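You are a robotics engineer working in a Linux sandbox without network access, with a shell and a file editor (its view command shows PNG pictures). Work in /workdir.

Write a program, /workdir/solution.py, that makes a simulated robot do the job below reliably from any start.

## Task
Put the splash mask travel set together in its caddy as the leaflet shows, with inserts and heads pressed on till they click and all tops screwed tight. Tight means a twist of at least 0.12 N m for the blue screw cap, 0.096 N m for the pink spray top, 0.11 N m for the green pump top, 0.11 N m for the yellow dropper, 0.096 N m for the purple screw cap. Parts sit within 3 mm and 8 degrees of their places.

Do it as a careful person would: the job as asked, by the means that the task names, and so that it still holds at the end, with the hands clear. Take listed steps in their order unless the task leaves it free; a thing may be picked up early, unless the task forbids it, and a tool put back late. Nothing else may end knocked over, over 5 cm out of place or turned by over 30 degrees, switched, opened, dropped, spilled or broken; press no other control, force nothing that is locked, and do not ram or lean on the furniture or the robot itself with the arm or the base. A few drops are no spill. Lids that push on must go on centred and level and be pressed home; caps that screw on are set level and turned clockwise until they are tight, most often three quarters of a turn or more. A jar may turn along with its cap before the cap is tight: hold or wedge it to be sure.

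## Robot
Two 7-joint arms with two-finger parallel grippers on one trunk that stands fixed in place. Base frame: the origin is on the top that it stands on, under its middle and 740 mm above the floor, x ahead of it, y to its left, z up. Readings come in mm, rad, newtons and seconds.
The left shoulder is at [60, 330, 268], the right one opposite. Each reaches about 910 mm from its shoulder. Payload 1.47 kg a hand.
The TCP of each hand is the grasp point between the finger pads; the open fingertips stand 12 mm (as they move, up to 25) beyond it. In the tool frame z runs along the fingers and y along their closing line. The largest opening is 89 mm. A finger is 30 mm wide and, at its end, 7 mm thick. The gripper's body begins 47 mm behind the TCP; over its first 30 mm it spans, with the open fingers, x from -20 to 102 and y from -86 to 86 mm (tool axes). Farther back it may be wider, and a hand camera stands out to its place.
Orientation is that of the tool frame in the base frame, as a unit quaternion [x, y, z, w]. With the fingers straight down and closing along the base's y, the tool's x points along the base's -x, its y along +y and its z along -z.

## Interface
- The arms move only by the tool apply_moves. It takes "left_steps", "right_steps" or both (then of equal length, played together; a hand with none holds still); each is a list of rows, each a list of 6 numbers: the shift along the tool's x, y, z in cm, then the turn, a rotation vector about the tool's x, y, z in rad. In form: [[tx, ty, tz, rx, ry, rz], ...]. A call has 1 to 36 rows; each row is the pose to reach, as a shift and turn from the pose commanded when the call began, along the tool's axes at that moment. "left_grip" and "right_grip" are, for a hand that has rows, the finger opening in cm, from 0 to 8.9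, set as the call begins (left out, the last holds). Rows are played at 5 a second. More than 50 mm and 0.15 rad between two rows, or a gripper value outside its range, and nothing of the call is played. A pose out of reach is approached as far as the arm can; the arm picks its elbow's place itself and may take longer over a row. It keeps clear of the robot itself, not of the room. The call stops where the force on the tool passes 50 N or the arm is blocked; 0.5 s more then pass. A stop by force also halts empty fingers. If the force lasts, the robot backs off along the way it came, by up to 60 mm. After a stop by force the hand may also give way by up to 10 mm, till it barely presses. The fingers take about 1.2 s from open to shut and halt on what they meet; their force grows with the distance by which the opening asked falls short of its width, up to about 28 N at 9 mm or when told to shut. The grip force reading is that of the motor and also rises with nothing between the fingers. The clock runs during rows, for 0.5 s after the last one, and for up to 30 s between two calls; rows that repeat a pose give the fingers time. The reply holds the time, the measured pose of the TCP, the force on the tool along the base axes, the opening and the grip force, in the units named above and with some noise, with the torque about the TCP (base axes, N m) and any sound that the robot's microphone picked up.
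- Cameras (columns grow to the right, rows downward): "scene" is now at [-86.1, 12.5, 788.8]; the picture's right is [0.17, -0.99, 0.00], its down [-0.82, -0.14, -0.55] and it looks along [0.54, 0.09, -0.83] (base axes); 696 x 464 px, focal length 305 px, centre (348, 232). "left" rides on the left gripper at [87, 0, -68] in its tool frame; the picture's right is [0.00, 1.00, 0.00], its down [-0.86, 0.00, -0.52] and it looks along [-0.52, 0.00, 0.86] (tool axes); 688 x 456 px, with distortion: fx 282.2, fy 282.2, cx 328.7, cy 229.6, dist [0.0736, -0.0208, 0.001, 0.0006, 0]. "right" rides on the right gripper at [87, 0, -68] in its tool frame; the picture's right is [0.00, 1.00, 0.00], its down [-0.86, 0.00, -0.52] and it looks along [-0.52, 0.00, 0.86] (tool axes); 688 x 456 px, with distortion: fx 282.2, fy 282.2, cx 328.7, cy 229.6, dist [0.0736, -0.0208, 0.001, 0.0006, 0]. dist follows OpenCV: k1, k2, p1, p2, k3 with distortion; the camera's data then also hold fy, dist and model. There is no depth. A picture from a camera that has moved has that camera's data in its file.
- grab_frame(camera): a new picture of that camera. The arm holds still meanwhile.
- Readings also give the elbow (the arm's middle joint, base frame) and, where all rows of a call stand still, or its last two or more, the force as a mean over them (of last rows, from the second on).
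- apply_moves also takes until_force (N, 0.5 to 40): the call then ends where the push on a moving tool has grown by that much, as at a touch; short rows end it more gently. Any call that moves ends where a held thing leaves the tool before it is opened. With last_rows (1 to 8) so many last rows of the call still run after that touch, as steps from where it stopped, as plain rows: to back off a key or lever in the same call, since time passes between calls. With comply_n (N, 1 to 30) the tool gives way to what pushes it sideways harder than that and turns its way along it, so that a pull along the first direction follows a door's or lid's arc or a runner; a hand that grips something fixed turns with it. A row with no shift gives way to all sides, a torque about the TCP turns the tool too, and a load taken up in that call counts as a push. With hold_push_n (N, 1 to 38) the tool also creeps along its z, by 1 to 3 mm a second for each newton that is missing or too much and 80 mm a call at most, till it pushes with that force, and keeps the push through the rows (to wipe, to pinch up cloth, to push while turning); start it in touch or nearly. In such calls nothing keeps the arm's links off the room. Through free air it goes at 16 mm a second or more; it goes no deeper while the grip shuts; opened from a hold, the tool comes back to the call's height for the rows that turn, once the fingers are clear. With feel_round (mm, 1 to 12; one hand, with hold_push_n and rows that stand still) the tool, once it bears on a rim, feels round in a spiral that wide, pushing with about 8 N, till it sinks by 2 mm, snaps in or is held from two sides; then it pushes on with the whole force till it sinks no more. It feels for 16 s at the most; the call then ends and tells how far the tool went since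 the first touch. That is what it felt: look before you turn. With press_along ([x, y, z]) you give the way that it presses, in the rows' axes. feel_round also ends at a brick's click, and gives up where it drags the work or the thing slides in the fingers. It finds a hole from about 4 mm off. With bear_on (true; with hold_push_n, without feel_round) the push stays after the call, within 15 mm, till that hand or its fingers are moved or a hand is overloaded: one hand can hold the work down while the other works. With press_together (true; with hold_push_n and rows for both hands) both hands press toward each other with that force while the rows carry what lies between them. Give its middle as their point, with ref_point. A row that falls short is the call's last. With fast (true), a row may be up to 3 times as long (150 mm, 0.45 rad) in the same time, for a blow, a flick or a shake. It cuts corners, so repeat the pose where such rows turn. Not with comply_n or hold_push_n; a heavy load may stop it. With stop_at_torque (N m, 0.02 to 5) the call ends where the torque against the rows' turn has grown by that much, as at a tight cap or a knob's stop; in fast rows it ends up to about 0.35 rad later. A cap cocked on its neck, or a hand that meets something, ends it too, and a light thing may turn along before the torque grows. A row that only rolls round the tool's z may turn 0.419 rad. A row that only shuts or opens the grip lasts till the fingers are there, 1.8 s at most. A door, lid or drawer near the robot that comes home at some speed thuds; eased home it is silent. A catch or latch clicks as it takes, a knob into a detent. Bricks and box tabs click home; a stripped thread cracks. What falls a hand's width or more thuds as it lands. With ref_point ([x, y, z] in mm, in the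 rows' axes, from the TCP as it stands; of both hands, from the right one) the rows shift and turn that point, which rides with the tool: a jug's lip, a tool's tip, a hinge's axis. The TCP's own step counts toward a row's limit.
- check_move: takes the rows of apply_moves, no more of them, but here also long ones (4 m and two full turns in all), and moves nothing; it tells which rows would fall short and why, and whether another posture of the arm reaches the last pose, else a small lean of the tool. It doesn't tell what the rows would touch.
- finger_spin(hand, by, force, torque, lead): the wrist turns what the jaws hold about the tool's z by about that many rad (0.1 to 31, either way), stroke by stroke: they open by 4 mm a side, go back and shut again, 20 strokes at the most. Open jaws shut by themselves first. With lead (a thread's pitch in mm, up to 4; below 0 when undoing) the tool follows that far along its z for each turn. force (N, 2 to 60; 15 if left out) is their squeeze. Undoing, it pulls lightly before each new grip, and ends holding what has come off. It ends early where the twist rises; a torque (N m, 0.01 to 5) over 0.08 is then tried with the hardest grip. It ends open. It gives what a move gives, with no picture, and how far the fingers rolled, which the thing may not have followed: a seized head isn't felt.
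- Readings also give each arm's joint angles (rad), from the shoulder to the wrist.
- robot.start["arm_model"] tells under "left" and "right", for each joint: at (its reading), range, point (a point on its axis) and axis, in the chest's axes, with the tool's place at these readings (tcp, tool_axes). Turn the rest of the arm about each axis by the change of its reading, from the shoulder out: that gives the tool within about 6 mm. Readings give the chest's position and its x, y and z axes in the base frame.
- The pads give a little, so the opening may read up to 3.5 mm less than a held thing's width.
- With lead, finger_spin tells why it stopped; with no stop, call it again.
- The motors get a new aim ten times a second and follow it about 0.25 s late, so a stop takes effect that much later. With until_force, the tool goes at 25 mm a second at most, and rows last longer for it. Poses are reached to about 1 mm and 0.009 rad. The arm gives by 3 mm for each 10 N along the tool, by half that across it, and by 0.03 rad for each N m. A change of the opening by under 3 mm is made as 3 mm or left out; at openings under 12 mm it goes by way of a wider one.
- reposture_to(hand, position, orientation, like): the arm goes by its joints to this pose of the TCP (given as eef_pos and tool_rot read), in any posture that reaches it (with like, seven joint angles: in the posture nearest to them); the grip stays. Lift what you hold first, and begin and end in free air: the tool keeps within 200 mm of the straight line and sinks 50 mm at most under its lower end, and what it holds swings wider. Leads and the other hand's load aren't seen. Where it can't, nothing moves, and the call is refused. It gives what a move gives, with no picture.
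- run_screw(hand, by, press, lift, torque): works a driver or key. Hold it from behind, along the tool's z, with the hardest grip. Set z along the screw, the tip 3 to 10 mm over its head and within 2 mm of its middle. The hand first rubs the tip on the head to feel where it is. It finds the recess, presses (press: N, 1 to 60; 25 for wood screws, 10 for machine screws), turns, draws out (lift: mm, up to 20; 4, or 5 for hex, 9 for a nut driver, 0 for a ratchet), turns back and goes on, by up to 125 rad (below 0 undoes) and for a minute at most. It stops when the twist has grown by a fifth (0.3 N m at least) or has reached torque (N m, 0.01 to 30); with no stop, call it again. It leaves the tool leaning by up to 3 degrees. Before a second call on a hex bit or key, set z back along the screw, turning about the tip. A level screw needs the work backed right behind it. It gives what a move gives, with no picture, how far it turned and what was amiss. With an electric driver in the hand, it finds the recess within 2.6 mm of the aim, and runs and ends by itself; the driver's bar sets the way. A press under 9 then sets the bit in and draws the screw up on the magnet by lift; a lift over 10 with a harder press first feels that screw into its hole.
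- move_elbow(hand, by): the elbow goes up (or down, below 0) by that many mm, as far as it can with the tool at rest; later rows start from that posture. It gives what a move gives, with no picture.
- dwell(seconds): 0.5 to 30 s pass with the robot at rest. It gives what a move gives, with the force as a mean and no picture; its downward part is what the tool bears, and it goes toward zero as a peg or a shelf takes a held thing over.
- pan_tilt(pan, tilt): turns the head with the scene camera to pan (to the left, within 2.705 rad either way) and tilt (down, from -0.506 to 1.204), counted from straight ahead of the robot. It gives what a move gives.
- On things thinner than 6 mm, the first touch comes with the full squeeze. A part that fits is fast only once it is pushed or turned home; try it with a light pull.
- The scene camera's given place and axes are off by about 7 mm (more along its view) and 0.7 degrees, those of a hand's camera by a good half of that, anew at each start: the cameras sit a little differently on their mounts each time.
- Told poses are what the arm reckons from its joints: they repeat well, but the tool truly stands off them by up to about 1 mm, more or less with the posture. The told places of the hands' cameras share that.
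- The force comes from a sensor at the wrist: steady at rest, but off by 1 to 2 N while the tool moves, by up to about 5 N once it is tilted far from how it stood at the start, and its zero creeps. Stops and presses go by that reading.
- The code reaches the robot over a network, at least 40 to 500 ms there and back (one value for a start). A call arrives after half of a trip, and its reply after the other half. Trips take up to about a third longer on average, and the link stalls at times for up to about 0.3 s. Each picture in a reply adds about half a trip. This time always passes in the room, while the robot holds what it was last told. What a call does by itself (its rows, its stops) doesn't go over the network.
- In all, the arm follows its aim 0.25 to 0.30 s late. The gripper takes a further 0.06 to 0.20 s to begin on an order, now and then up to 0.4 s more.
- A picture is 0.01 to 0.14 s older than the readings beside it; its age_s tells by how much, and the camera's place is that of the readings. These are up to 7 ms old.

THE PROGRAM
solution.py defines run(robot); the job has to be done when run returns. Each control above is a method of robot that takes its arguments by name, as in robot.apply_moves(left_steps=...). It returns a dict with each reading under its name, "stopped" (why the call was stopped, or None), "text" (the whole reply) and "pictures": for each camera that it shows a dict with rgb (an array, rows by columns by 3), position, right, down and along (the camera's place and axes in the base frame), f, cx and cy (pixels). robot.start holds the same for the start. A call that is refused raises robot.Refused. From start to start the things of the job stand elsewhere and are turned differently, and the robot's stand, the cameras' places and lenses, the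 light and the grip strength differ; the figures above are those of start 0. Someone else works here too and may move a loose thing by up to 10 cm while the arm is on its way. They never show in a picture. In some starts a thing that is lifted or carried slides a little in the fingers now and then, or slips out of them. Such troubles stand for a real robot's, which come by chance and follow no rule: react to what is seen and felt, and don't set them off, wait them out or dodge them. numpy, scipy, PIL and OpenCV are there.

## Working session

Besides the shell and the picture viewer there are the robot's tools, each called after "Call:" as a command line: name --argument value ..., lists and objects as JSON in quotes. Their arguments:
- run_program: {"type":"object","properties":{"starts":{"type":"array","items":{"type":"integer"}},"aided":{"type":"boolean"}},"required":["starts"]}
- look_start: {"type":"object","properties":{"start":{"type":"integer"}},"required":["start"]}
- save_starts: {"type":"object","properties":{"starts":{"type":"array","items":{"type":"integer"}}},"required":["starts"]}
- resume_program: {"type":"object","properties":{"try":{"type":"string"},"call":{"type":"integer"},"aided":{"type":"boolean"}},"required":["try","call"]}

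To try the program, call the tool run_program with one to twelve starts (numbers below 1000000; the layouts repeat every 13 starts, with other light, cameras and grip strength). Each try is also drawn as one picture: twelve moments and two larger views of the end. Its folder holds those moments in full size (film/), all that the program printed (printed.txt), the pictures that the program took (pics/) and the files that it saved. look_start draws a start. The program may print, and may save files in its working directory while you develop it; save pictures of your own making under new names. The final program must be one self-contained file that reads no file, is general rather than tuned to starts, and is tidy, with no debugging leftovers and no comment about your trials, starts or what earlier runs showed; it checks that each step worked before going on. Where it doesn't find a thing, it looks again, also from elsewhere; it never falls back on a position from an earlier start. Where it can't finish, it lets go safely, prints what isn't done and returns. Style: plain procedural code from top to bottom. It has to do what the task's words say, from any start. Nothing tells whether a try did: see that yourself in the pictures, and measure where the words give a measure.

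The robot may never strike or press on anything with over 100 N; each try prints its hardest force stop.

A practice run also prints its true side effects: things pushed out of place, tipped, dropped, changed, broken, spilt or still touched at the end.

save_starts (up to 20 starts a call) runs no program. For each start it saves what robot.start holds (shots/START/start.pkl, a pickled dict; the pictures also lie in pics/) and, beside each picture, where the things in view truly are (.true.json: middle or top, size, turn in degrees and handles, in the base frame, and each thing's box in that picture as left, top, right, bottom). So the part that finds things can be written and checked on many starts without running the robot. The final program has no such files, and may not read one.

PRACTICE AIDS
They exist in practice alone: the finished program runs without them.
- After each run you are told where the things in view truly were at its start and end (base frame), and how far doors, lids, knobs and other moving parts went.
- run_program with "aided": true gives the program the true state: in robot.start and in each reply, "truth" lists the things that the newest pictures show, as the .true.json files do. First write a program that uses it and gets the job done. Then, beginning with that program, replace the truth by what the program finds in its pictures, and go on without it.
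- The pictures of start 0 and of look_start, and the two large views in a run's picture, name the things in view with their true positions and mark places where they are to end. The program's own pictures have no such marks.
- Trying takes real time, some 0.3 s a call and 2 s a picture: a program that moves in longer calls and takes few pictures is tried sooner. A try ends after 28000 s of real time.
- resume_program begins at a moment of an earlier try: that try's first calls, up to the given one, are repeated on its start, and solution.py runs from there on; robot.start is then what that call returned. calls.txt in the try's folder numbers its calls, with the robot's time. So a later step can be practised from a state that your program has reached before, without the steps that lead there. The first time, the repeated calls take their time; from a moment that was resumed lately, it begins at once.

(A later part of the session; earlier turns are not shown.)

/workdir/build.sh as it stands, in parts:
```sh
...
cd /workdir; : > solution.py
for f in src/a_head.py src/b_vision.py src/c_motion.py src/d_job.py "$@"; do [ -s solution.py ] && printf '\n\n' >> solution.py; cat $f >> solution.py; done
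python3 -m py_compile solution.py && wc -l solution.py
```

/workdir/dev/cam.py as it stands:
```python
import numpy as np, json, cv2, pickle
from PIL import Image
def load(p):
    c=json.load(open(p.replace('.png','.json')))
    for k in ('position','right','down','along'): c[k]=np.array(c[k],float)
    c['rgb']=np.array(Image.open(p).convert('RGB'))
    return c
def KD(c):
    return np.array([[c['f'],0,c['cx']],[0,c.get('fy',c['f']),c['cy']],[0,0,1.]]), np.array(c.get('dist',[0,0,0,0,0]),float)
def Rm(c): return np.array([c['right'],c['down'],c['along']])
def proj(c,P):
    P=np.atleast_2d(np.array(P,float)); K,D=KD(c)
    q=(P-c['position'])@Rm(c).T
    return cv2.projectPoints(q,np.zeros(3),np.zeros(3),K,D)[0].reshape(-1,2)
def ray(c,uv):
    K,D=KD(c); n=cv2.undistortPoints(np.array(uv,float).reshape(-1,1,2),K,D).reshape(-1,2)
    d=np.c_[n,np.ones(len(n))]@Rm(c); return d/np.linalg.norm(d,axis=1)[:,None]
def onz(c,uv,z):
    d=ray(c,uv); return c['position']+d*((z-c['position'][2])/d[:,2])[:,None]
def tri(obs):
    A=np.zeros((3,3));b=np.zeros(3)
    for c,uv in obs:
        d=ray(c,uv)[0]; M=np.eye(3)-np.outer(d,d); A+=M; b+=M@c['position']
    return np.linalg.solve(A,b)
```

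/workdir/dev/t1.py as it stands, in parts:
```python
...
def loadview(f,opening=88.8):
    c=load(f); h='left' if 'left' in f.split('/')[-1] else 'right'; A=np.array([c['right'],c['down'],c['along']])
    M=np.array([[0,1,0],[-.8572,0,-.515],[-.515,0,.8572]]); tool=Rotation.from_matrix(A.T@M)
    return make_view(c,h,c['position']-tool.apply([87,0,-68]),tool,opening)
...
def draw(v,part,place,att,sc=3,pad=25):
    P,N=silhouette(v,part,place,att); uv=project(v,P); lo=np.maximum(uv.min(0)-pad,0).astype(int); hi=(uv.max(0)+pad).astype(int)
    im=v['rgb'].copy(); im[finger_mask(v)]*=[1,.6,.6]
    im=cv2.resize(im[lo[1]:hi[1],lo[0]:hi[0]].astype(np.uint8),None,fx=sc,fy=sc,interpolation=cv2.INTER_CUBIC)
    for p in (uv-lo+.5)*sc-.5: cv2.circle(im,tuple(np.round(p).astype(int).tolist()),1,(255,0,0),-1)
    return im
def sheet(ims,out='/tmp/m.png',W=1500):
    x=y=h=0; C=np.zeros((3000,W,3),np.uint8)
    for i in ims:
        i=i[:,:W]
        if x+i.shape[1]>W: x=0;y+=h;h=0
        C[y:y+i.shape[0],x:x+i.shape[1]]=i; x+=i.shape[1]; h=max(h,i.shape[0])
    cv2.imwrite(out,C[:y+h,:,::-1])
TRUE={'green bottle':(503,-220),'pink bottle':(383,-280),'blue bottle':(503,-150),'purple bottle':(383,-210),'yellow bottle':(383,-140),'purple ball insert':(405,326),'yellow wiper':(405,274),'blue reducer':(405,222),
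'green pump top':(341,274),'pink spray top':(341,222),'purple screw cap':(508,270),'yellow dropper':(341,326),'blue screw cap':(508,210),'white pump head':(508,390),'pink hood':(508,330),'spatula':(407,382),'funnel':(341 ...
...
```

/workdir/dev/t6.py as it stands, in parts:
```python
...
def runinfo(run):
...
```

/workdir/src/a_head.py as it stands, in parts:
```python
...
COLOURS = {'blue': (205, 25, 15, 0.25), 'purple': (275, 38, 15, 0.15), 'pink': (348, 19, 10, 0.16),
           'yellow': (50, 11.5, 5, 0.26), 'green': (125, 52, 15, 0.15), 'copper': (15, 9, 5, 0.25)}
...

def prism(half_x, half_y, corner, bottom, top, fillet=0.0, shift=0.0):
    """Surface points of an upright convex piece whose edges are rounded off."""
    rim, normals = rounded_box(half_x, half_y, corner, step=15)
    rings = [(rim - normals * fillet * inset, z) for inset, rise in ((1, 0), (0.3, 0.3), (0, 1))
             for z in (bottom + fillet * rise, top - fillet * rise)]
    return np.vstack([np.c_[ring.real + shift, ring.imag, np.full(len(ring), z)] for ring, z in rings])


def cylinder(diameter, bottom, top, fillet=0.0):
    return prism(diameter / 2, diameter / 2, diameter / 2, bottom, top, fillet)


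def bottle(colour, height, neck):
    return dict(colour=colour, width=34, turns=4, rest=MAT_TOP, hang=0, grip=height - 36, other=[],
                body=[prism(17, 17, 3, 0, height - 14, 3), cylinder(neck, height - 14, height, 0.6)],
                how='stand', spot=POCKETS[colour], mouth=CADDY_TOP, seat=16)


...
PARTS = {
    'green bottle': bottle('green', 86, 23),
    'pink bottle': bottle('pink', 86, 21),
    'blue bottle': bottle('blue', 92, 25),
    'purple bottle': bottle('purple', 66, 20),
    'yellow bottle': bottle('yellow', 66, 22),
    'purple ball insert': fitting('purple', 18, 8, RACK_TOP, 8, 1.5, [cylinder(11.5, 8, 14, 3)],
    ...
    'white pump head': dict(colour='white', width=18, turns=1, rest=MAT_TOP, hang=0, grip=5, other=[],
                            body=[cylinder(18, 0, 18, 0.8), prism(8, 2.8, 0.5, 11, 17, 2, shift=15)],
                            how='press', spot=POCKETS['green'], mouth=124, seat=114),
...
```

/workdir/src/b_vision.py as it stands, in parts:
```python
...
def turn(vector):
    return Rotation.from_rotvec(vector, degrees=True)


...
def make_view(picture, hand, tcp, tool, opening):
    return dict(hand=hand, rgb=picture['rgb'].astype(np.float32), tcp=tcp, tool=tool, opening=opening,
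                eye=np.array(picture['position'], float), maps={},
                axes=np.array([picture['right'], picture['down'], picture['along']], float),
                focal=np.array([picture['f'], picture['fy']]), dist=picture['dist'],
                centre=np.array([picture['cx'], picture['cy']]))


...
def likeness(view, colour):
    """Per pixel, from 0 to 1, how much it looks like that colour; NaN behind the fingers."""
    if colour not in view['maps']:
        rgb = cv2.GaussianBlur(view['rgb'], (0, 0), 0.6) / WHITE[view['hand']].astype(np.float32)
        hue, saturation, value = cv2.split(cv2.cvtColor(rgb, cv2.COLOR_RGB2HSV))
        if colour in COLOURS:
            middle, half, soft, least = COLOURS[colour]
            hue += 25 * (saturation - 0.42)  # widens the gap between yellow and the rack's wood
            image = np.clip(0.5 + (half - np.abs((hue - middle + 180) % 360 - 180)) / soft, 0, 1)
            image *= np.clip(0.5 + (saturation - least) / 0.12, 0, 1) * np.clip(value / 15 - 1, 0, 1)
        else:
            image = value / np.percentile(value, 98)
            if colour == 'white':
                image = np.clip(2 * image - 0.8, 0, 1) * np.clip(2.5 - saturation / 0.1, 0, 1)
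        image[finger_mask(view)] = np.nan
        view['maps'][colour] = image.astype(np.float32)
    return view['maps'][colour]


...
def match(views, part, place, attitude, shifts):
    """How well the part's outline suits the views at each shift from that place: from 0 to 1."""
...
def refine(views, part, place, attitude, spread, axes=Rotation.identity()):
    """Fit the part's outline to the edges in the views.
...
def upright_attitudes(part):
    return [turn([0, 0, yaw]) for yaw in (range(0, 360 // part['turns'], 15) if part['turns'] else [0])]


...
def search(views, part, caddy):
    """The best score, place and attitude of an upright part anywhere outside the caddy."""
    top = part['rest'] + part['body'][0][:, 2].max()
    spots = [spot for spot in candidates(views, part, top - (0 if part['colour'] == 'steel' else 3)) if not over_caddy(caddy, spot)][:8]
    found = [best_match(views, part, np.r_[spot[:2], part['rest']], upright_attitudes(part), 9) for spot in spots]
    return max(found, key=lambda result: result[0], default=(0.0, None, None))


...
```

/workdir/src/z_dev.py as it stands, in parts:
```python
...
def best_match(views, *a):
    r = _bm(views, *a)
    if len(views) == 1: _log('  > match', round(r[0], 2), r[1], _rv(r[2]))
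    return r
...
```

```bash
cd /workdir && cat > src/c_motion.py <<'E'
# ---------------------------------------------------------------- moving the arms

SIDE = {'left': 1, 'right': -1}
SHOULDER_X, SHOULDER_Y, CAMERA_AHEAD = 60.0, 330.0, 87.0
SHOULDER_TURN = 1.15  # rad; turned less, the shoulder's housing comes near the leaflet
STILL = [0.0] * 6
LINK = {}  # the robot, its latest readings and what it has heard
AIM = {}   # per hand: the pose last commanded, from which the rows of a move count


def call(control, **arguments):
    reply = getattr(LINK['robot'], control)(**arguments)
    if 'left_eef_pos' in reply:
        LINK['readings'] = reply
        LINK['clicked'] |= 'snap' in reply['text']
    return reply


def read(hand, what):
    return np.array(LINK['readings'][f'{hand}_{what}'], float)


def pose(hand):
    return read(hand, 'eef_pos'), Rotation.from_quat(read(hand, 'tool_rot'))


def look(hand):
    picture = call('grab_frame', camera=hand)['pictures'][hand]
    return make_view(picture, hand, *pose(hand), float(read(hand, 'opening')))


def down(yaw):
    """Fingers straight down; at yaw 0 the camera is on the robot's side, at 180 on the far side."""
    return turn([0, 0, yaw]) * turn([0, 180, 0])


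def yaw_of(attitude):
    x, y, _ = attitude.apply([1, 0, 0])
    return np.degrees(np.arctan2(y, x))


def wrap(angle, period=360):
    return (angle + period / 2) % period - period / 2


def bearing(hand, position):
    """The inward turn of the arm about its shoulder, in rad."""
    return np.arctan2(SHOULDER_Y - SIDE[hand] * position[1], position[0] - SHOULDER_X)


def wrist_angle(hand, position, tool):
    return wrap(bearing(hand, position) + SIDE[hand] * np.radians(yaw_of(tool)), 2 * np.pi)


def posture(hand, position, tool):
    """Joint angles that reach a pose with the shoulder turned away from the leaflet."""
    model = LINK['robot'].start['arm_model'][hand]
    chain = list(zip(model['at'], np.array(model['point']), np.array(model['axis'])))

    def misfit(angles):
        tcp, attitude = np.array(model['tcp']), Rotation.from_matrix(np.transpose(model['tool_axes']))
        for angle, (at, point, axis) in zip(angles[::-1], chain[::-1]):
            joint = Rotation.from_rotvec(axis * (angle - at))
            tcp, attitude = point + joint.apply(tcp - point), joint * attitude
        return np.r_[tcp + LINK['readings']['chest position'] - position,
                     200 * (attitude * tool.inv()).as_rotvec(), 20 * (angles[0] - SHOULDER_TURN)]

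    guess = [SHOULDER_TURN, -0.2, bearing(hand, position) - SHOULDER_TURN, 2.2, 0.0, 1.2, wrist_angle(hand, position, tool)]
    low, high = np.transpose(model['range'])
    return least_squares(misfit, np.clip(guess, low + 0.2, high - 0.2), bounds=(low + 0.1, high - 0.1), max_nfev=30).x


def play(hand, rows, opening=None, **options):
    """Play rows on one hand and keep track of its commanded pose."""
    if opening is not None:
        options[f'{hand}_grip'] = min(opening, 89.0) / 10
    rows = np.array(rows, float)
    reply = call('apply_moves', **{f'{hand}_steps': rows.tolist()}, **options)
    position, tool = AIM[hand]
    position, tool = position + tool.apply(10 * rows[-1, :3]), tool * Rotation.from_rotvec(rows[-1, 3:])
    if reply['stopped'] or 'hold_push_n' in options:
        position[2] = pose(hand)[0][2]
    AIM[hand] = pose(hand) if 'measured one' in (reply['stopped'] or '') else (position, tool)
    return reply


def set_opening(hand, opening):
    play(hand, [STILL], opening)


def move(hand, position, tool=None, step=40.0, **options):
    """Go to a pose on a straight line."""
    here, now = AIM[hand]
    shift = now.inv().apply(np.asarray(position, float) - here)
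    twist = np.zeros(3) if tool is None else (now.inv() * tool).as_rotvec()
    count = int(np.clip(np.ceil(max(np.linalg.norm(shift) / step, np.linalg.norm(twist) / 0.13)), 1, 36))
    return play(hand, np.outer(np.arange(1, count + 1) / count, np.r_[shift / 10, twist]), **options)


def rise(hand, height):
    here, _ = AIM[hand]
    if here[2] < height - 1:
        move(hand, [here[0], here[1], height])


def travel(hand, position, tool):
    """Go to a pose through free air."""
    position = np.array(position, float)
    rise(hand, min(position[2], 240.0))
    try:
        reply = call('reposture_to', hand=hand, position=position.tolist(), orientation=tool.as_quat().tolist(),
                     like=posture(hand, position, tool).tolist())
        AIM[hand] = pose(hand) if reply['stopped'] else (position, tool)
    except LINK['robot'].Refused:
        move(hand, position, tool)


def park(hand):
    spot = np.array([400.0, SIDE[hand] * 400.0, 280.0])
    if np.linalg.norm(AIM[hand][0] - spot) > 10:
        travel(hand, spot, down(180))


def unload(hand):
    """Take back the give of the arm, so that it does not spring forward once the fingers open."""
    push = read(hand, 'force')[2]
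    if push > 3:
        play(hand, [[0, 0, -0.05 * push, 0, 0, 0]])
E
cd dev && cat > t9.py <<'E'
from t1 import *
exec(open('../src/c_motion.py').read())
class R: start=pickle.load(open('../shots/4/start.pkl','rb'))
LINK.update(robot=R,readings=R.start)
for h,p in (('left',[254,222,175]),('left',[320,382,175]),('left',[341,222,92]),('left',[341,382,110]),('left',[508,390,40]),('left',[412,27,130]),('left',[474,-135,120]),('left',[400,400,280]),('left',[440,110,280]),('right',[383,-280,80]),('right',[300,-380,175]),('right',[412,89,100])):
    for yaw in (180,90,270,20,340):
        t=time.time(); q=posture(h,np.array(p,float),down(yaw))
        if yaw==180: print(h,p,q,'%.2fs'%(time.time()-t),end=' ')
        print('%d: %.2f/%.2f j1 %.2f |'%(yaw,q[6],wrist_angle(h,p,down(yaw)),q[0]),end=' ')
    print()
E
python3 t9.py
```

```text
left [254, 222, 175] [ 1.15 -1.07 -0.58  2.87 -0.52  1.3   0.99] 0.02s 180: 0.99/0.51 j1 1.15 | 90: -0.58/-1.06 j1 1.15 | 270: 2.57/2.08 j1 1.15 | 20: -1.80/-2.28 j1 1.15 | 340: -2.50/-2.98 j1 1.15 | 
left [320, 382, 175] [ 1.15 -1.5  -0.98  2.68 -1.01  1.76  0.76] 0.02s 180: 0.76/-0.20 j1 1.15 | 90: -0.81/-1.77 j1 1.15 | 270: 2.33/1.37 j1 1.15 | 20: -2.03/-2.99 j1 1.15 | 340: 2.95/2.60 j1 0.40 | 
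left [341, 222, 92] [ 1.15 -0.47 -0.85  2.79 -0.53  0.75  0.76] 0.02s 180: 0.76/0.37 j1 1.15 | 90: -0.81/-1.20 j1 1.15 | 270: 2.33/1.94 j1 1.15 | 20: -2.03/-2.43 j1 1.15 | 340: -2.73/-3.12 j1 1.15 | 
left [341, 382, 110] [ 1.15 -1.47 -1.23  2.72 -1.22  1.61  0.75] 0.03s 180: 0.75/-0.18 j1 1.15 | 90: -0.82/-1.75 j1 1.15 | 270: 2.32/1.39 j1 1.15 | 20: -2.04/-2.98 j1 1.15 | 340: 2.95/2.61 j1 0.48 | 
left [508, 390, 40] [ 1.15  1.02 -1.38  2.21  1.2   1.11 -0.92] 0.05s 180: -0.92/-0.13 j1 1.15 | 90: -2.49/-1.70 j1 1.15 | 270: 0.65/1.44 j1 1.15 | 20: -2.95/-2.93 j1 0.26 | 340: 1.87/2.66 j1 1.15 | 
left [412, 27, 130] [ 1.15  0.12 -0.45  2.21  0.07  0.82  0.66] 0.01s 180: 0.66/0.71 j1 1.15 | 90: -0.91/-0.86 j1 1.15 | 270: 2.23/2.28 j1 1.15 | 20: -2.14/-2.08 j1 1.15 | 340: -2.83/-2.78 j1 1.15 | 
left [474, -135, 120] [ 1.15  0.66 -0.41  1.48  0.28  1.06  0.68] 0.02s 180: 0.68/0.84 j1 1.15 | 90: -0.89/-0.73 j1 1.15 | 270: 2.25/2.41 j1 1.15 | 20: -2.11/-1.95 j1 1.15 | 340: -2.81/-2.65 j1 1.15 | 
left [400, 400, 280] [ 1.15 -0.96 -0.92  2.26 -0.71  1.59  0.49] 0.02s 180: 0.49/-0.20 j1 1.15 | 90: -1.08/-1.77 j1 1.15 | 270: 2.06/1.37 j1 1.15 | 20: -2.31/-3.00 j1 1.15 | 340: 2.95/2.59 j1 0.70 | 
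left [440, 110, 280] [ 1.15 -0.16 -0.58  2.03 -0.09  1.24  0.6 ] 0.01s 180: 0.60/0.52 j1 1.15 | 90: -0.97/-1.05 j1 1.15 | 270: 2.17/2.10 j1 1.15 | 20: -2.19/-2.27 j1 1.15 | 340: -2.89/-2.97 j1 1.15 | 
right [383, -280, 80] [ 1.15 -0.37 -1.06  2.72 -0.53  0.68  0.54] 0.02s 180: 0.54/0.15 j1 1.15 | 90: 2.11/1.72 j1 1.15 | 270: -1.03/-1.42 j1 1.15 | 20: 2.95/2.95 j1 0.53 | 340: -2.25/-2.64 j1 1.15 | 
right [300, -380, 175] [ 1.15 -1.62 -0.94  2.72 -1.    1.86  0.8 ] 0.03s 180: 0.80/-0.21 j1 1.15 | 90: 2.37/1.37 j1 1.15 | 270: -0.77/-1.78 j1 1.15 | 20: 2.95/2.59 j1 0.35 | 340: -1.99/-3.00 j1 1.15 | 
right [412, 89, 100] [ 1.15  0.42 -0.31  1.89  0.17  0.85  0.76] 0.02s 180: 0.76/0.87 j1 1.15 | 90: 2.33/2.44 j1 1.15 | 270: -0.81/-0.70 j1 1.15 | 20: -2.73/-2.62 j1 1.15 | 340: -2.03/-1.92 j1 1.15 | 
```

```bash
cd /workdir && python3 - <<'E'
import re,numpy as np
for s in (2,4):
    L=open(f'runs/011_start{s}/log.txt').read().split('\n'); seen=set()
    for i,l in enumerate(L):
        if l.startswith('      J left') and s==4:
            p=L[i-1]; m=re.search(r'\[(.*?)\] yaw(\S+)',p); q=np.array(eval(l[l.index('['):]))
            print(np.round(eval(m[1])).astype(int),m[2],q[:6].round(2))
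        if 'lean' in l or 'blocked' in l: print('   !!',s,l[:40],re.search(r'j1 \S+',l)[0],l[l.rindex('['):][:120], L[i+1][:70] if 'J' in L[i+1] else '')
E
```

```text
   !! 2 250 375.3 repo l [278.4, 205.7, 175.1] y j1 0.13 ['the left upper arm leant on something, up to 30 N', 'stops so far: 1', 'stopped (left hand): the arm was blocked (uppe       J left [0.134, -0.794, 0.351, 2.81, 0.295, 1.117, 0.003]
   !! 2 449 694.0 repo l [291.3, 365.5, 182.8] y j1 0.18 ['the left upper arm leant on something, up to 142 N', 'hardest press of base, trunk or arm so far: 140 N', 'stops so fa       J left [0.183, -0.871, -0.335, 2.826, -0.239, 1.189, 0.054]
[400 400 280] -180.2 [ 0.68 -0.61 -0.7   2.3  -0.39  1.36]
[439 109 279] -180.0 [ 0.91 -0.14 -0.35  2.03 -0.06  1.24]
[440 269 280] -179.9 [ 0.82 -0.38 -0.56  2.21 -0.22  1.26]
[440 400 279] -179.8 [ 0.74 -0.46 -0.78  2.2  -0.33  1.3 ]
[400 399 280] -179.9 [ 0.66 -0.61 -0.68  2.3  -0.38  1.35]
[430  43 181] -179.9 [ 0.74  0.05 -0.08  2.13  0.    0.97]
[449 -27 180] -90.2 [ 0.85  0.24 -0.12  1.88  0.03  1.02]
[449  43 179] -270.1 [ 0.53  0.1   0.11  2.07 -0.01  0.97]
[494  50 180] -350.0 [ 0.5   0.2   0.08  1.94 -0.02  1.  ]
[400 400 280] -180.1 [ 0.68 -0.62 -0.7   2.3  -0.39  1.36]
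[331 283 167] -150.0 [ 0.72 -0.72 -0.52  2.76 -0.39  1.06]
[475  26 176] -180.0 [ 0.64  0.2  -0.01  1.95  0.    0.99]
[320 274 167] -179.8 [ 0.72 -0.76 -0.49  2.79 -0.38  1.08]
[476 -33 177] -180.0 [ 0.75  0.32 -0.04  1.78  0.01  1.04]
[318 222 167] -180.1 [ 0.94 -0.7  -0.53  2.75 -0.38  1.05]
[414 -34 176] -180.0 [ 0.86  0.18 -0.06  1.98  0.01  0.98]
[298 350 167] -240.0 [ 0.43 -0.9  -0.49  2.86 -0.42  1.15]
[414  89 218] -65.3 [ 0.81 -0.13 -0.2   2.21 -0.03  1.05]
[255 221 167] -180.0 [ 1.03 -1.   -0.5   2.89 -0.45  1.22]
[414  27 218] -71.8 [ 0.84 -0.   -0.13  2.08  0.    1.06]
[424 272 171] -179.8 [ 0.79 -0.33 -0.61  2.49 -0.23  0.94]
[476  27 184] -67.3 [ 0.9   0.2  -0.29  1.93  0.07  1.02]
[302 400 171] -239.9 [ 0.38 -0.9  -0.62  2.8  -0.52  1.19]
[476 -34 216] -72.2 [ 0.92  0.29 -0.23  1.72  0.07  1.14]
[422 210 171] -180.0 [ 0.82 -0.25 -0.49  2.44 -0.14  0.92]
[413 -35 180] -77.3 [ 1.1   0.18 -0.31  1.97  0.06  1.  ]
[423 391 171] -179.8 [ 0.7  -0.4  -0.83  2.48 -0.35  0.97]
[414  91 176] -180.2 [ 0.86 -0.08 -0.26  2.28 -0.02  0.93]
[422 330 175] -179.8 [ 0.53 -0.34 -0.51  2.5  -0.2   0.95]
[414  29 182] -179.9 [ 0.9   0.04 -0.19  2.14  0.01  0.96]
[386 468 176] -255.1 [ 0.55 -0.52 -0.89  2.51 -0.47  1.03]
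[411 381 176] -90.5 [ 0.66 -0.45 -0.76  2.51 -0.37  1.  ]
[409 294 176] -90.5 [ 0.48 -0.36 -0.36  2.53 -0.16  0.95]
[445 131 236] -180.3 [ 0.8  -0.13 -0.3   2.16 -0.04  1.11]
   !! 4 458 679.5 repo l [279.8, 367.8, 182.5] y j1 0.16 ['the left upper arm leant on something, up to 129 N', 'hardest press of base, trunk or arm so far: 127 N', 'stops so fa       J left [0.162, -0.935, -0.326, 2.855, -0.25, 1.216, 0.049]
[280 368 182] -180.2 [ 0.16 -0.94 -0.33  2.86 -0.25  1.22]
   !! 4 459 681.3 appl l [279.7, 367.9, 183.1] y j1 0.16 ['the left upper arm leant on something, up to 53 N', 'hardest press of base, trunk or arm so far: 127 N', 'stops so far 
[476  91 214] -179.9 [ 0.65  0.05 -0.13  2.03  0.01  1.07]
[400 401 279] -179.9 [ 0.68 -0.62 -0.7   2.3  -0.39  1.35]
```

```bash
cd /workdir && python3 - <<'E'
import re
s=open('src/c_motion.py').read()
s=s.replace("SHOULDER_TURN = 1.15  # rad; turned less, the shoulder's housing comes near the leaflet\n","SHOULDER_TURN = 0.8  # rad; with the first joint near 0, the shoulder's housing would meet the leaflet\n")
s=s.replace("""    chain = list(zip(model['at'], np.array(model['point']), np.array(model['axis'])))
""","""    chain = list(zip(model['at'], np.array(model['point']), np.array(model['axis'])))
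    shoulder = max(SHOULDER_TURN, bearing(hand, position) + 0.4)
""")
s=s.replace("20 * (angles[0] - SHOULDER_TURN)]","20 * (angles[0] - shoulder), angles[1]]")
s=s.replace("guess = [SHOULDER_TURN, -0.2, bearing(hand, position) - SHOULDER_TURN,","guess = [shoulder, -0.3, bearing(hand, position) - shoulder,")
open('src/c_motion.py','w').write(s)
E
cd dev; sed -i "s/('left',\[508,390,40\])/('left',[508,390,170]),('left',[600,330,170]),('right',[600,-330,170])/; s/(180,90,270,20,340)/(180,90,270,45,315)/" t9.py; python3 t9.py; cd ..; for s in 1 2 4; do grep -E "appl" runs/011_start$s/log.txt | awk '{for(i=1;i<=NF;i++) if($i=="j1" && $(i+1)<0.42) print $4,$5,$6,$7,$8,$(i+1)}' | awk 'NR%3==0' | head -8; done
```

```text
left [254, 222, 175] [ 0.91 -0.97 -0.37  2.88 -0.33  1.21  0.81] 0.02s 180: 0.81/0.51 j1 0.91 | 90: -0.76/-1.06 j1 0.91 | 270: 2.38/2.08 j1 0.91 | 45: -1.55/-1.85 j1 0.91 | 315: 2.95/2.86 j1 0.64 | 
left [320, 382, 175] [ 0.8  -1.07 -0.86  2.73 -0.75  1.36  0.48] 0.02s 180: 0.48/-0.20 j1 0.80 | 90: -1.09/-1.77 j1 0.80 | 270: 2.05/1.37 j1 0.80 | 45: -1.88/-2.55 j1 0.80 | 315: 2.84/2.16 j1 0.80 | 
left [341, 222, 92] [ 0.8  -0.37 -0.47  2.81 -0.26  0.68  0.56] 0.01s 180: 0.56/0.37 j1 0.80 | 90: -1.01/-1.20 j1 0.80 | 270: 2.13/1.94 j1 0.80 | 45: -1.80/-1.99 j1 0.80 | 315: 2.92/2.72 j1 0.80 | 
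left [341, 382, 110] [ 0.8  -0.8  -1.04  2.79 -0.81  1.02  0.44] 0.02s 180: 0.44/-0.18 j1 0.80 | 90: -1.13/-1.75 j1 0.80 | 270: 2.01/1.39 j1 0.80 | 45: -1.92/-2.54 j1 0.80 | 315: 2.79/2.17 j1 0.80 | 
left [508, 390, 170] [ 0.8   0.02 -0.94  2.21  0.02  0.93 -0.15] 0.01s 180: -0.15/-0.13 j1 0.80 | 90: -1.72/-1.70 j1 0.80 | 270: 1.42/1.44 j1 0.80 | 45: -2.50/-2.49 j1 0.80 | 315: 2.21/2.22 j1 0.80 | 
left [600, 330, 170] [ 0.8   0.44 -0.92  1.84  0.39  1.06 -0.27] 0.02s 180: -0.27/0.00 j1 0.80 | 90: -1.84/-1.57 j1 0.80 | 270: 1.30/1.57 j1 0.80 | 45: -2.63/-2.36 j1 0.80 | 315: 2.09/2.36 j1 0.80 | 
right [600, -330, 170] [ 0.8   0.44 -0.92  1.84  0.39  1.06 -0.27] 0.02s 180: -0.27/0.00 j1 0.80 | 90: 1.30/1.57 j1 0.80 | 270: -1.84/-1.57 j1 0.80 | 45: 2.09/2.36 j1 0.80 | 315: -2.63/-2.36 j1 0.80 | 
left [412, 27, 130] [ 1.11  0.12 -0.41  2.21  0.07  0.82  0.66] 0.01s 180: 0.66/0.71 j1 1.11 | 90: -0.91/-0.86 j1 1.11 | 270: 2.23/2.28 j1 1.11 | 45: -1.69/-1.65 j1 1.11 | 315: 2.95/3.07 j1 1.30 | 
left [474, -135, 120] [ 1.24  0.69 -0.54  1.48  0.38  1.08  0.63] 0.01s 180: 0.63/0.84 j1 1.24 | 90: -0.95/-0.73 j1 1.24 | 270: 2.20/2.41 j1 1.24 | 45: -1.73/-1.51 j1 1.24 | 315: -2.95/-3.08 j1 0.65 | 
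left [400, 400, 280] [ 0.8  -0.68 -0.77  2.29 -0.46  1.39  0.24] 0.02s 180: 0.24/-0.20 j1 0.80 | 90: -1.33/-1.77 j1 0.80 | 270: 1.81/1.37 j1 0.80 | 45: -2.12/-2.56 j1 0.80 | 315: 2.59/2.15 j1 0.80 | 
left [440, 110, 280] [ 0.92 -0.14 -0.38  2.03 -0.05  1.24  0.57] 0.01s 180: 0.57/0.52 j1 0.92 | 90: -1.00/-1.05 j1 0.92 | 270: 2.14/2.10 j1 0.92 | 45: -1.79/-1.83 j1 0.92 | 315: 2.93/2.88 j1 0.92 | 
right [383, -280, 80] [ 0.8  -0.25 -0.68  2.74 -0.27  0.62  0.36] 0.02s 180: 0.36/0.15 j1 0.80 | 90: 1.93/1.72 j1 0.80 | 270: -1.22/-1.42 j1 0.80 | 45: 2.71/2.51 j1 0.80 | 315: -2.00/-2.20 j1 0.80 | 
right [300, -380, 175] [ 0.8  -1.2  -0.85  2.77 -0.78  1.45  0.52] 0.02s 180: 0.52/-0.21 j1 0.80 | 90: 2.09/1.37 j1 0.80 | 270: -1.05/-1.78 j1 0.80 | 45: 2.88/2.15 j1 0.80 | 315: -1.83/-2.56 j1 0.80 | 
right [412, 89, 100] [ 1.27  0.44 -0.44  1.89  0.24  0.86  0.71] 0.02s 180: 0.71/0.87 j1 1.27 | 90: 2.28/2.44 j1 1.27 | 270: -0.86/-0.70 j1 1.27 | 45: -2.95/-3.05 j1 0.73 | 315: -1.65/-1.48 j1 1.27 | 
l [406.3, 225.1, 166.8] yaw-150.0 0.24
l [406.2, 223.6, 94.9] yaw-149.7 0.23
l [405.1, 224.6, 176.1] yaw-150.1 0.23
l [405.2, 172.3, 104.2] yaw-180.0 0.29
l [405.6, 171.8, 90.9] yaw-179.8 0.29
l [318.7, 121.1, 166.8] yaw-180.2 0.41
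l [405.5, 120.4, 100.0] yaw-180.3 0.32
l [404.8, 120.3, 90.7] yaw-180.3 0.32
r [383.5, -141.0, 167.4] yaw-180.0 0.33
r [296.3, -141.1, 166.6] yaw-180.0 0.41
l [341.9, 222.8, 167.2] yaw-179.8 -0.04
l [341.0, 222.6, 95.9] yaw-180.1 -0.04
l [339.8, 222.2, 217.5] yaw-180.0 -0.02
l [411.7, 27.6, 117.1] yaw-302.6 0.39
l [411.6, 27.5, 116.9] yaw-308.2 0.38
l [473.7, 26.5, 108.1] yaw-4.5 0.17
r [383.0, -141.4, 101.5] yaw-180.0 0.32
r [383.2, -141.0, 62.4] yaw-180.6 0.32
l [412.8, 27.4, 116.0] yaw-302.9 0.39
l [412.9, 27.4, 115.9] yaw-308.7 0.39
l [475.1, 31.5, 125.1] yaw-5.3 0.28
l [475.5, 27.8, 123.8] yaw-342.5 0.29
l [475.5, 27.6, 123.6] yaw-5.4 0.24
l [475.2, 27.2, 122.1] yaw-303.3 0.39
```

```bash
cd /workdir && python3 - <<'E'
s=open('src/a_head.py').read()
s=s.replace("""def bottle(colour""","""# The pump head's nozzle: a cylinder that lies along x.
NOZZLE = cylinder(6, 7, 22.5)[:, ::-1] + [0, 0, 13.5]


def bottle(colour""")
s=s.replace("body=[cylinder(18, 0, 18, 0.8), prism(8, 2.8, 0.5, 11, 17, 2, shift=15)]","body=[cylinder(18, 0, 18, 0.4), NOZZLE]")
s=s.replace("def prism(half_x, half_y, corner, bottom, top, fillet=0.0, shift=0.0):","def prism(half_x, half_y, corner, bottom, top, fillet=0.0):").replace("ring.real + shift","ring.real")
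s=s.replace("bottle('green', 86, 23)","bottle('green', 86, 22)").replace("bottle('pink', 86, 21)","bottle('pink', 86, 20)").replace("bottle('blue', 92, 25)","bottle('blue', 92, 24)").replace("bottle('purple', 66, 20)","bottle('purple', 66, 19)").replace("bottle('yellow', 66, 22)","bottle('yellow', 66, 21)")
open('src/a_head.py','w').write(s)
E
cd dev && cat > t10.py <<'E'
from t6 import *
name='spatula'; part=PARTS[name]; ims=[]
for cop in ((15,9,5,.25),(11,13,5,.12)):
  COLOURS['copper']=cop
  for run in ['011_start1','011_start2','011_start4']:
    pics,cal=runinfo(run); dy=-100 if int(run.split('start')[1])%13 in (1,7,9) else 0
    P=[p for p in pics if p['name']==name and abs(p['op']-4)>2]
    prs=[(a,b) for a,b in zip(P,P[1:]) if a['op']>30 and abs(b['op']-18)<2][:3]
    for a,b in prs:
        V=[loadview(p['f'],p['op']) for p in (a,b)]
        s,pl,at=best_match(V[:1],part,np.r_[np.array(TRUE[name])+[0,dy],44],upright_attitudes(part),9)
        r=refine(V[:1],part,pl,at,[5,5,0,0,0,10],turn([0,0,90])); s2=best_match(V[1:],part,r[0],[r[1]],3)[0]
        r2=refine(V,part,*r,[5,5,0,3,0,10],turn([0,0,90]))
        f=lambda r:((r[0]+r[1].apply([0,0,10]))[:2]-[405,382+dy]+[443,40+dy]-cal['left'][:2],r[1].apply([0,0,57.3])[:2],r[1].as_rotvec(degrees=True)[2].round(1))
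        print(run,'%.2f %.2f'%(s,s2),*f(r),'|',*f(r2),match(V[1:],part,*r2,np.zeros((1,3))))
        if cop[0]==11: ims+=[draw(v,part,*r2,sc=3,pad=8) for v in V]
sheet(ims,W=1300)
E
python3 t10.py
```

```text
011_start1 0.40 0.38 [ 4.39 -0.21] [0. 0.] 89.1 | [2.32 0.11] [1.77 0.05] 92.4 [0.44]
011_start1 0.67 0.25 [4.63 3.51] [0. 0.] 77.1 | [2.68 0.56] [1.15 0.03] 80.6 [0.21]
011_start1 0.62 0.27 [4.73 0.83] [0. 0.] 89.3 | [2.04 0.53] [ 1.62 -0.01] 88.3 [0.46]
011_start2 0.54 0.32 [ 3.74 -0.37] [0. 0.] 87.5 | [ 1.33 -0.24] [1.5  0.05] 91.1 [0.44]
011_start2 0.49 0.34 [4.23 0.14] [0. 0.] 92.0 | [ 1.05 -0.68] [ 1.69 -0.  ] 91.7 [0.43]
011_start4 0.36 0.26 [ 5.63 -3.33] [0. 0.] 89.8 | [ 1.81 -0.68] [0.9  0.02] 92.6 [0.35]
011_start4 0.48 0.33 [1.91 0.47] [0. 0.] 88.2 | [ 0.41 -0.23] [2.43 0.04] 90.0 [0.47]
011_start1 0.40 0.46 [4.38 0.63] [0. 0.] 90.9 | [1.79 0.81] [ 2.06 -0.04] 88.8 [0.5]
011_start1 0.67 0.49 [4.85 2.3 ] [0. 0.] 89.8 | [1.55 1.07] [2.62 0.01] 90.4 [0.53]
011_start1 0.66 0.23 [4.75 2.32] [0. 0.] 89.1 | [2.54 0.42] [ 1.27 -0.02] 87.0 [0.32]
011_start2 0.56 0.40 [ 4.47 -0.28] [0. 0.] 87.5 | [ 3.32 -0.02] [0.07 0.  ] 89.5 [0.44]
011_start2 0.50 0.35 [ 4.15 -0.1 ] [0. 0.] 89.9 | [ 0.41 -0.41] [ 2.3  -0.09] 85.6 [0.44]
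011_start4 0.37 0.31 [ 5.8  -2.35] [0. 0.] 88.2 | [ 3.58 -0.12] [-0.64 -0.01] 90.6 [0.25]
011_start4 0.49 0.32 [2.   0.49] [0. 0.] 88.9 | [ 0.47 -0.29] [2.39 0.03] 90.4 [0.56]
```

View /tmp/m.png

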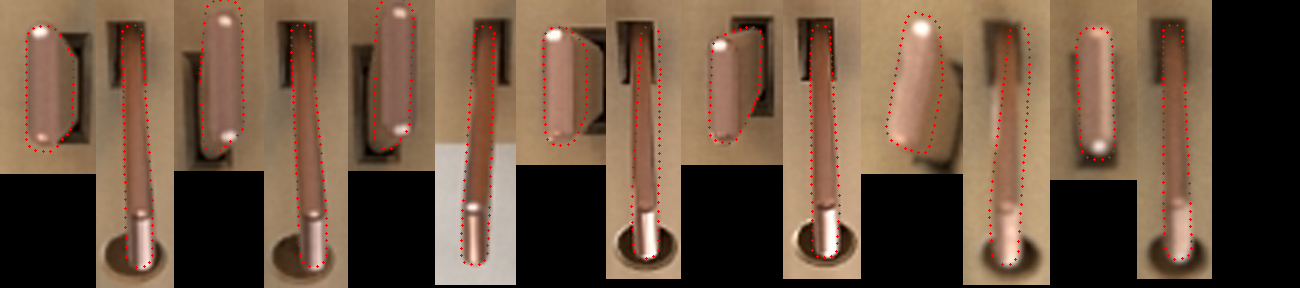

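```bash
cd /workdir && grep -h "search ('copper" runs/011*/log.txt | cut -c1-120; python3 - <<'E'
s=open('src/b_vision.py').read()
s=s.replace("""                image = np.clip(2 * image - 0.8, 0, 1) * np.clip(2.5 - saturation / 0.1, 0, 1)
""","""                image = np.clip(2 * image - 0.8, 0, 1) * np.clip(2.5 - saturation / 0.1, 0, 1)
            elif colour == 'dark':
                image = np.clip(3 * (1 - value / (cv2.blur(value, (61, 61)) + 1)), 0, 1)
""")
open('src/b_vision.py','w').write(s)
E
cd dev && cat > t10.py <<'E'
from t6 import *
name='spatula'; part=PARTS[name]; ims=[]
SLOT=dict(colour='dark',body=[prism(7.75,3.75,.5,19.9,20)],other=[])
COLOURS['copper']=(11,13,5,.15)
for run in ['011_start1','011_start2','011_start4']:
    pics,cal=runinfo(run); dy=-100 if int(run.split('start')[1])%13 in (1,7,9) else 0
    P=[p for p in pics if p['name']==name and abs(p['op']-4)>2]
    S=[loadview(p['f']) for p in pics if p['name'] is None][:6]
    for th,lo in ((2,18),(1.6,18),(1.6,40),(1.6,60)):
        part['body']=[prism(6,th,1.2,lo,80,1.2)]; r=search(S,part,cal['left']); print(run,th,lo,'%.2f'%r[0],r[1],[round(best_match([loadview(p['f'],p['op'])],part,np.r_[407,382+dy,44],upright_attitudes(part),9)[0],2) for p in P if p['op']>30])
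    prs=[(a,b) for a,b in zip(P,P[1:]) if a['op']>30 and abs(b['op']-18)<2][:3]
    for a,b in prs:
        V=[loadview(p['f'],p['op']) for p in (a,b)]
        s,pl,at=best_match(V[:1],part,np.r_[np.array(TRUE[name])+[0,dy],44],upright_attitudes(part),9)
        r=refine(V[:1],part,pl,at,[5,5,0,0,0,10])
        s2,pl,at=best_match(V[1:],SLOT,r[0],[r[1]],7.5)
        r2=refine(V[1:],SLOT,pl,at,[5,5,0,0,0,10]); r3=refine(V,SLOT,pl,at,[5,5,0,0,0,10])
        f=lambda r:(r[0][:2]-[405,382+dy]+[443,40+dy]-cal['left'][:2],r[1].as_rotvec(degrees=True)[2].round(1))
        print('   %.2f %.2f'%(s,s2),*f(r),'|',*f(r2),'|',*f(r3))
        ims+=[draw(v,SLOT,*r3,sc=4,pad=8) for v in V]
sheet(ims,W=1100)
E
python3 t10.py
```

```text
  > search ('copper', 4, np.float64(0.44), array([408.5, 280. ,  44. ]), array([ 0.,  0., 90.])) cpu0.6
  > search ('copper', 4, np.float64(0.48), array([407. , 383.5,  44. ]), array([ 0.,  0., 90.])) cpu0.5
  > search ('copper', 4, np.float64(0.48), array([408.5, 383.5,  44. ]), array([  0.,   0., 105.])) cpu0.5
011_start1 2 18 0.40 [408.5 280.   44. ] [np.float64(0.39), np.float64(0.69), np.float64(0.66), np.float64(0.4), np.float64(0.54), np.float64(0.61)]
011_start1 1.6 18 0.39 [408.5 280.   44. ] [np.float64(0.48), np.float64(0.52), np.float64(0.5), np.float64(0.39), np.float64(0.46), np.float64(0.38)]
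011_start1 1.6 40 0.51 [408.5 280.   44. ] [np.float64(0.48), np.float64(0.54), np.float64(0.51), np.float64(0.4), np.float64(0.41), np.float64(0.37)]
011_start1 1.6 60 0.61 [408.5 280.   44. ] [np.float64(0.48), np.float64(0.57), np.float64(0.54), np.float64(0.36), np.float64(0.39), np.float64(0.43)]
   0.48 0.49 [ 4.43 -0.19] 90.2 | [1.08 0.15] 90.9 | [1.   0.34] 89.8
   0.57 0.50 [4.48 1.18] 88.9 | [1.33 0.39] 90.7 | [1.11 0.34] 89.4
   0.54 0.45 [4.39 1.15] 89.0 | [0.95 0.39] 88.4 | [0.97 0.3 ] 89.1
011_start2 2 18 0.51 [407.  383.5  44. ] [np.float64(0.5), np.float64(0.46)]
011_start2 1.6 18 0.52 [407.  383.5  44. ] [np.float64(0.67), np.float64(0.72)]
011_start2 1.6 40 0.64 [408.5 383.5  44. ] [np.float64(0.81), np.float64(0.83)]
011_start2 1.6 60 0.71 [408.5 383.5  44. ] [np.float64(0.94), np.float64(0.9)]
   0.94 0.55 [ 3.65 -0.58] 89.6 | [ 0.22 -0.08] 90.4 | [ 0.1  -0.03] 90.3
   0.90 0.63 [3.52 0.17] 90.7 | [ 0.1  -0.09] 90.3 | [ 0.14 -0.11] 90.8
011_start4 2 18 0.48 [408.5 383.5  44. ] [np.float64(0.38), np.float64(0.48)]
011_start4 1.6 18 0.50 [408.5 383.5  44. ] [np.float64(0.48), np.float64(0.47)]
011_start4 1.6 40 0.59 [408.5 383.5  44. ] [np.float64(0.7), np.float64(0.46)]
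011_start4 1.6 60 0.58 [408.5 383.5  44. ] [np.float64(0.72), np.float64(0.63)]
   0.72 0.46 [ 3.11 -0.08] 88.2 | [0.03 0.01] 90.6 | [-0.06  0.08] 89.8
   0.63 0.49 [ 3.   -0.14] 89.6 | [ 0.06 -0.21] 91.0 | [-0.03  0.12] 91.3
```

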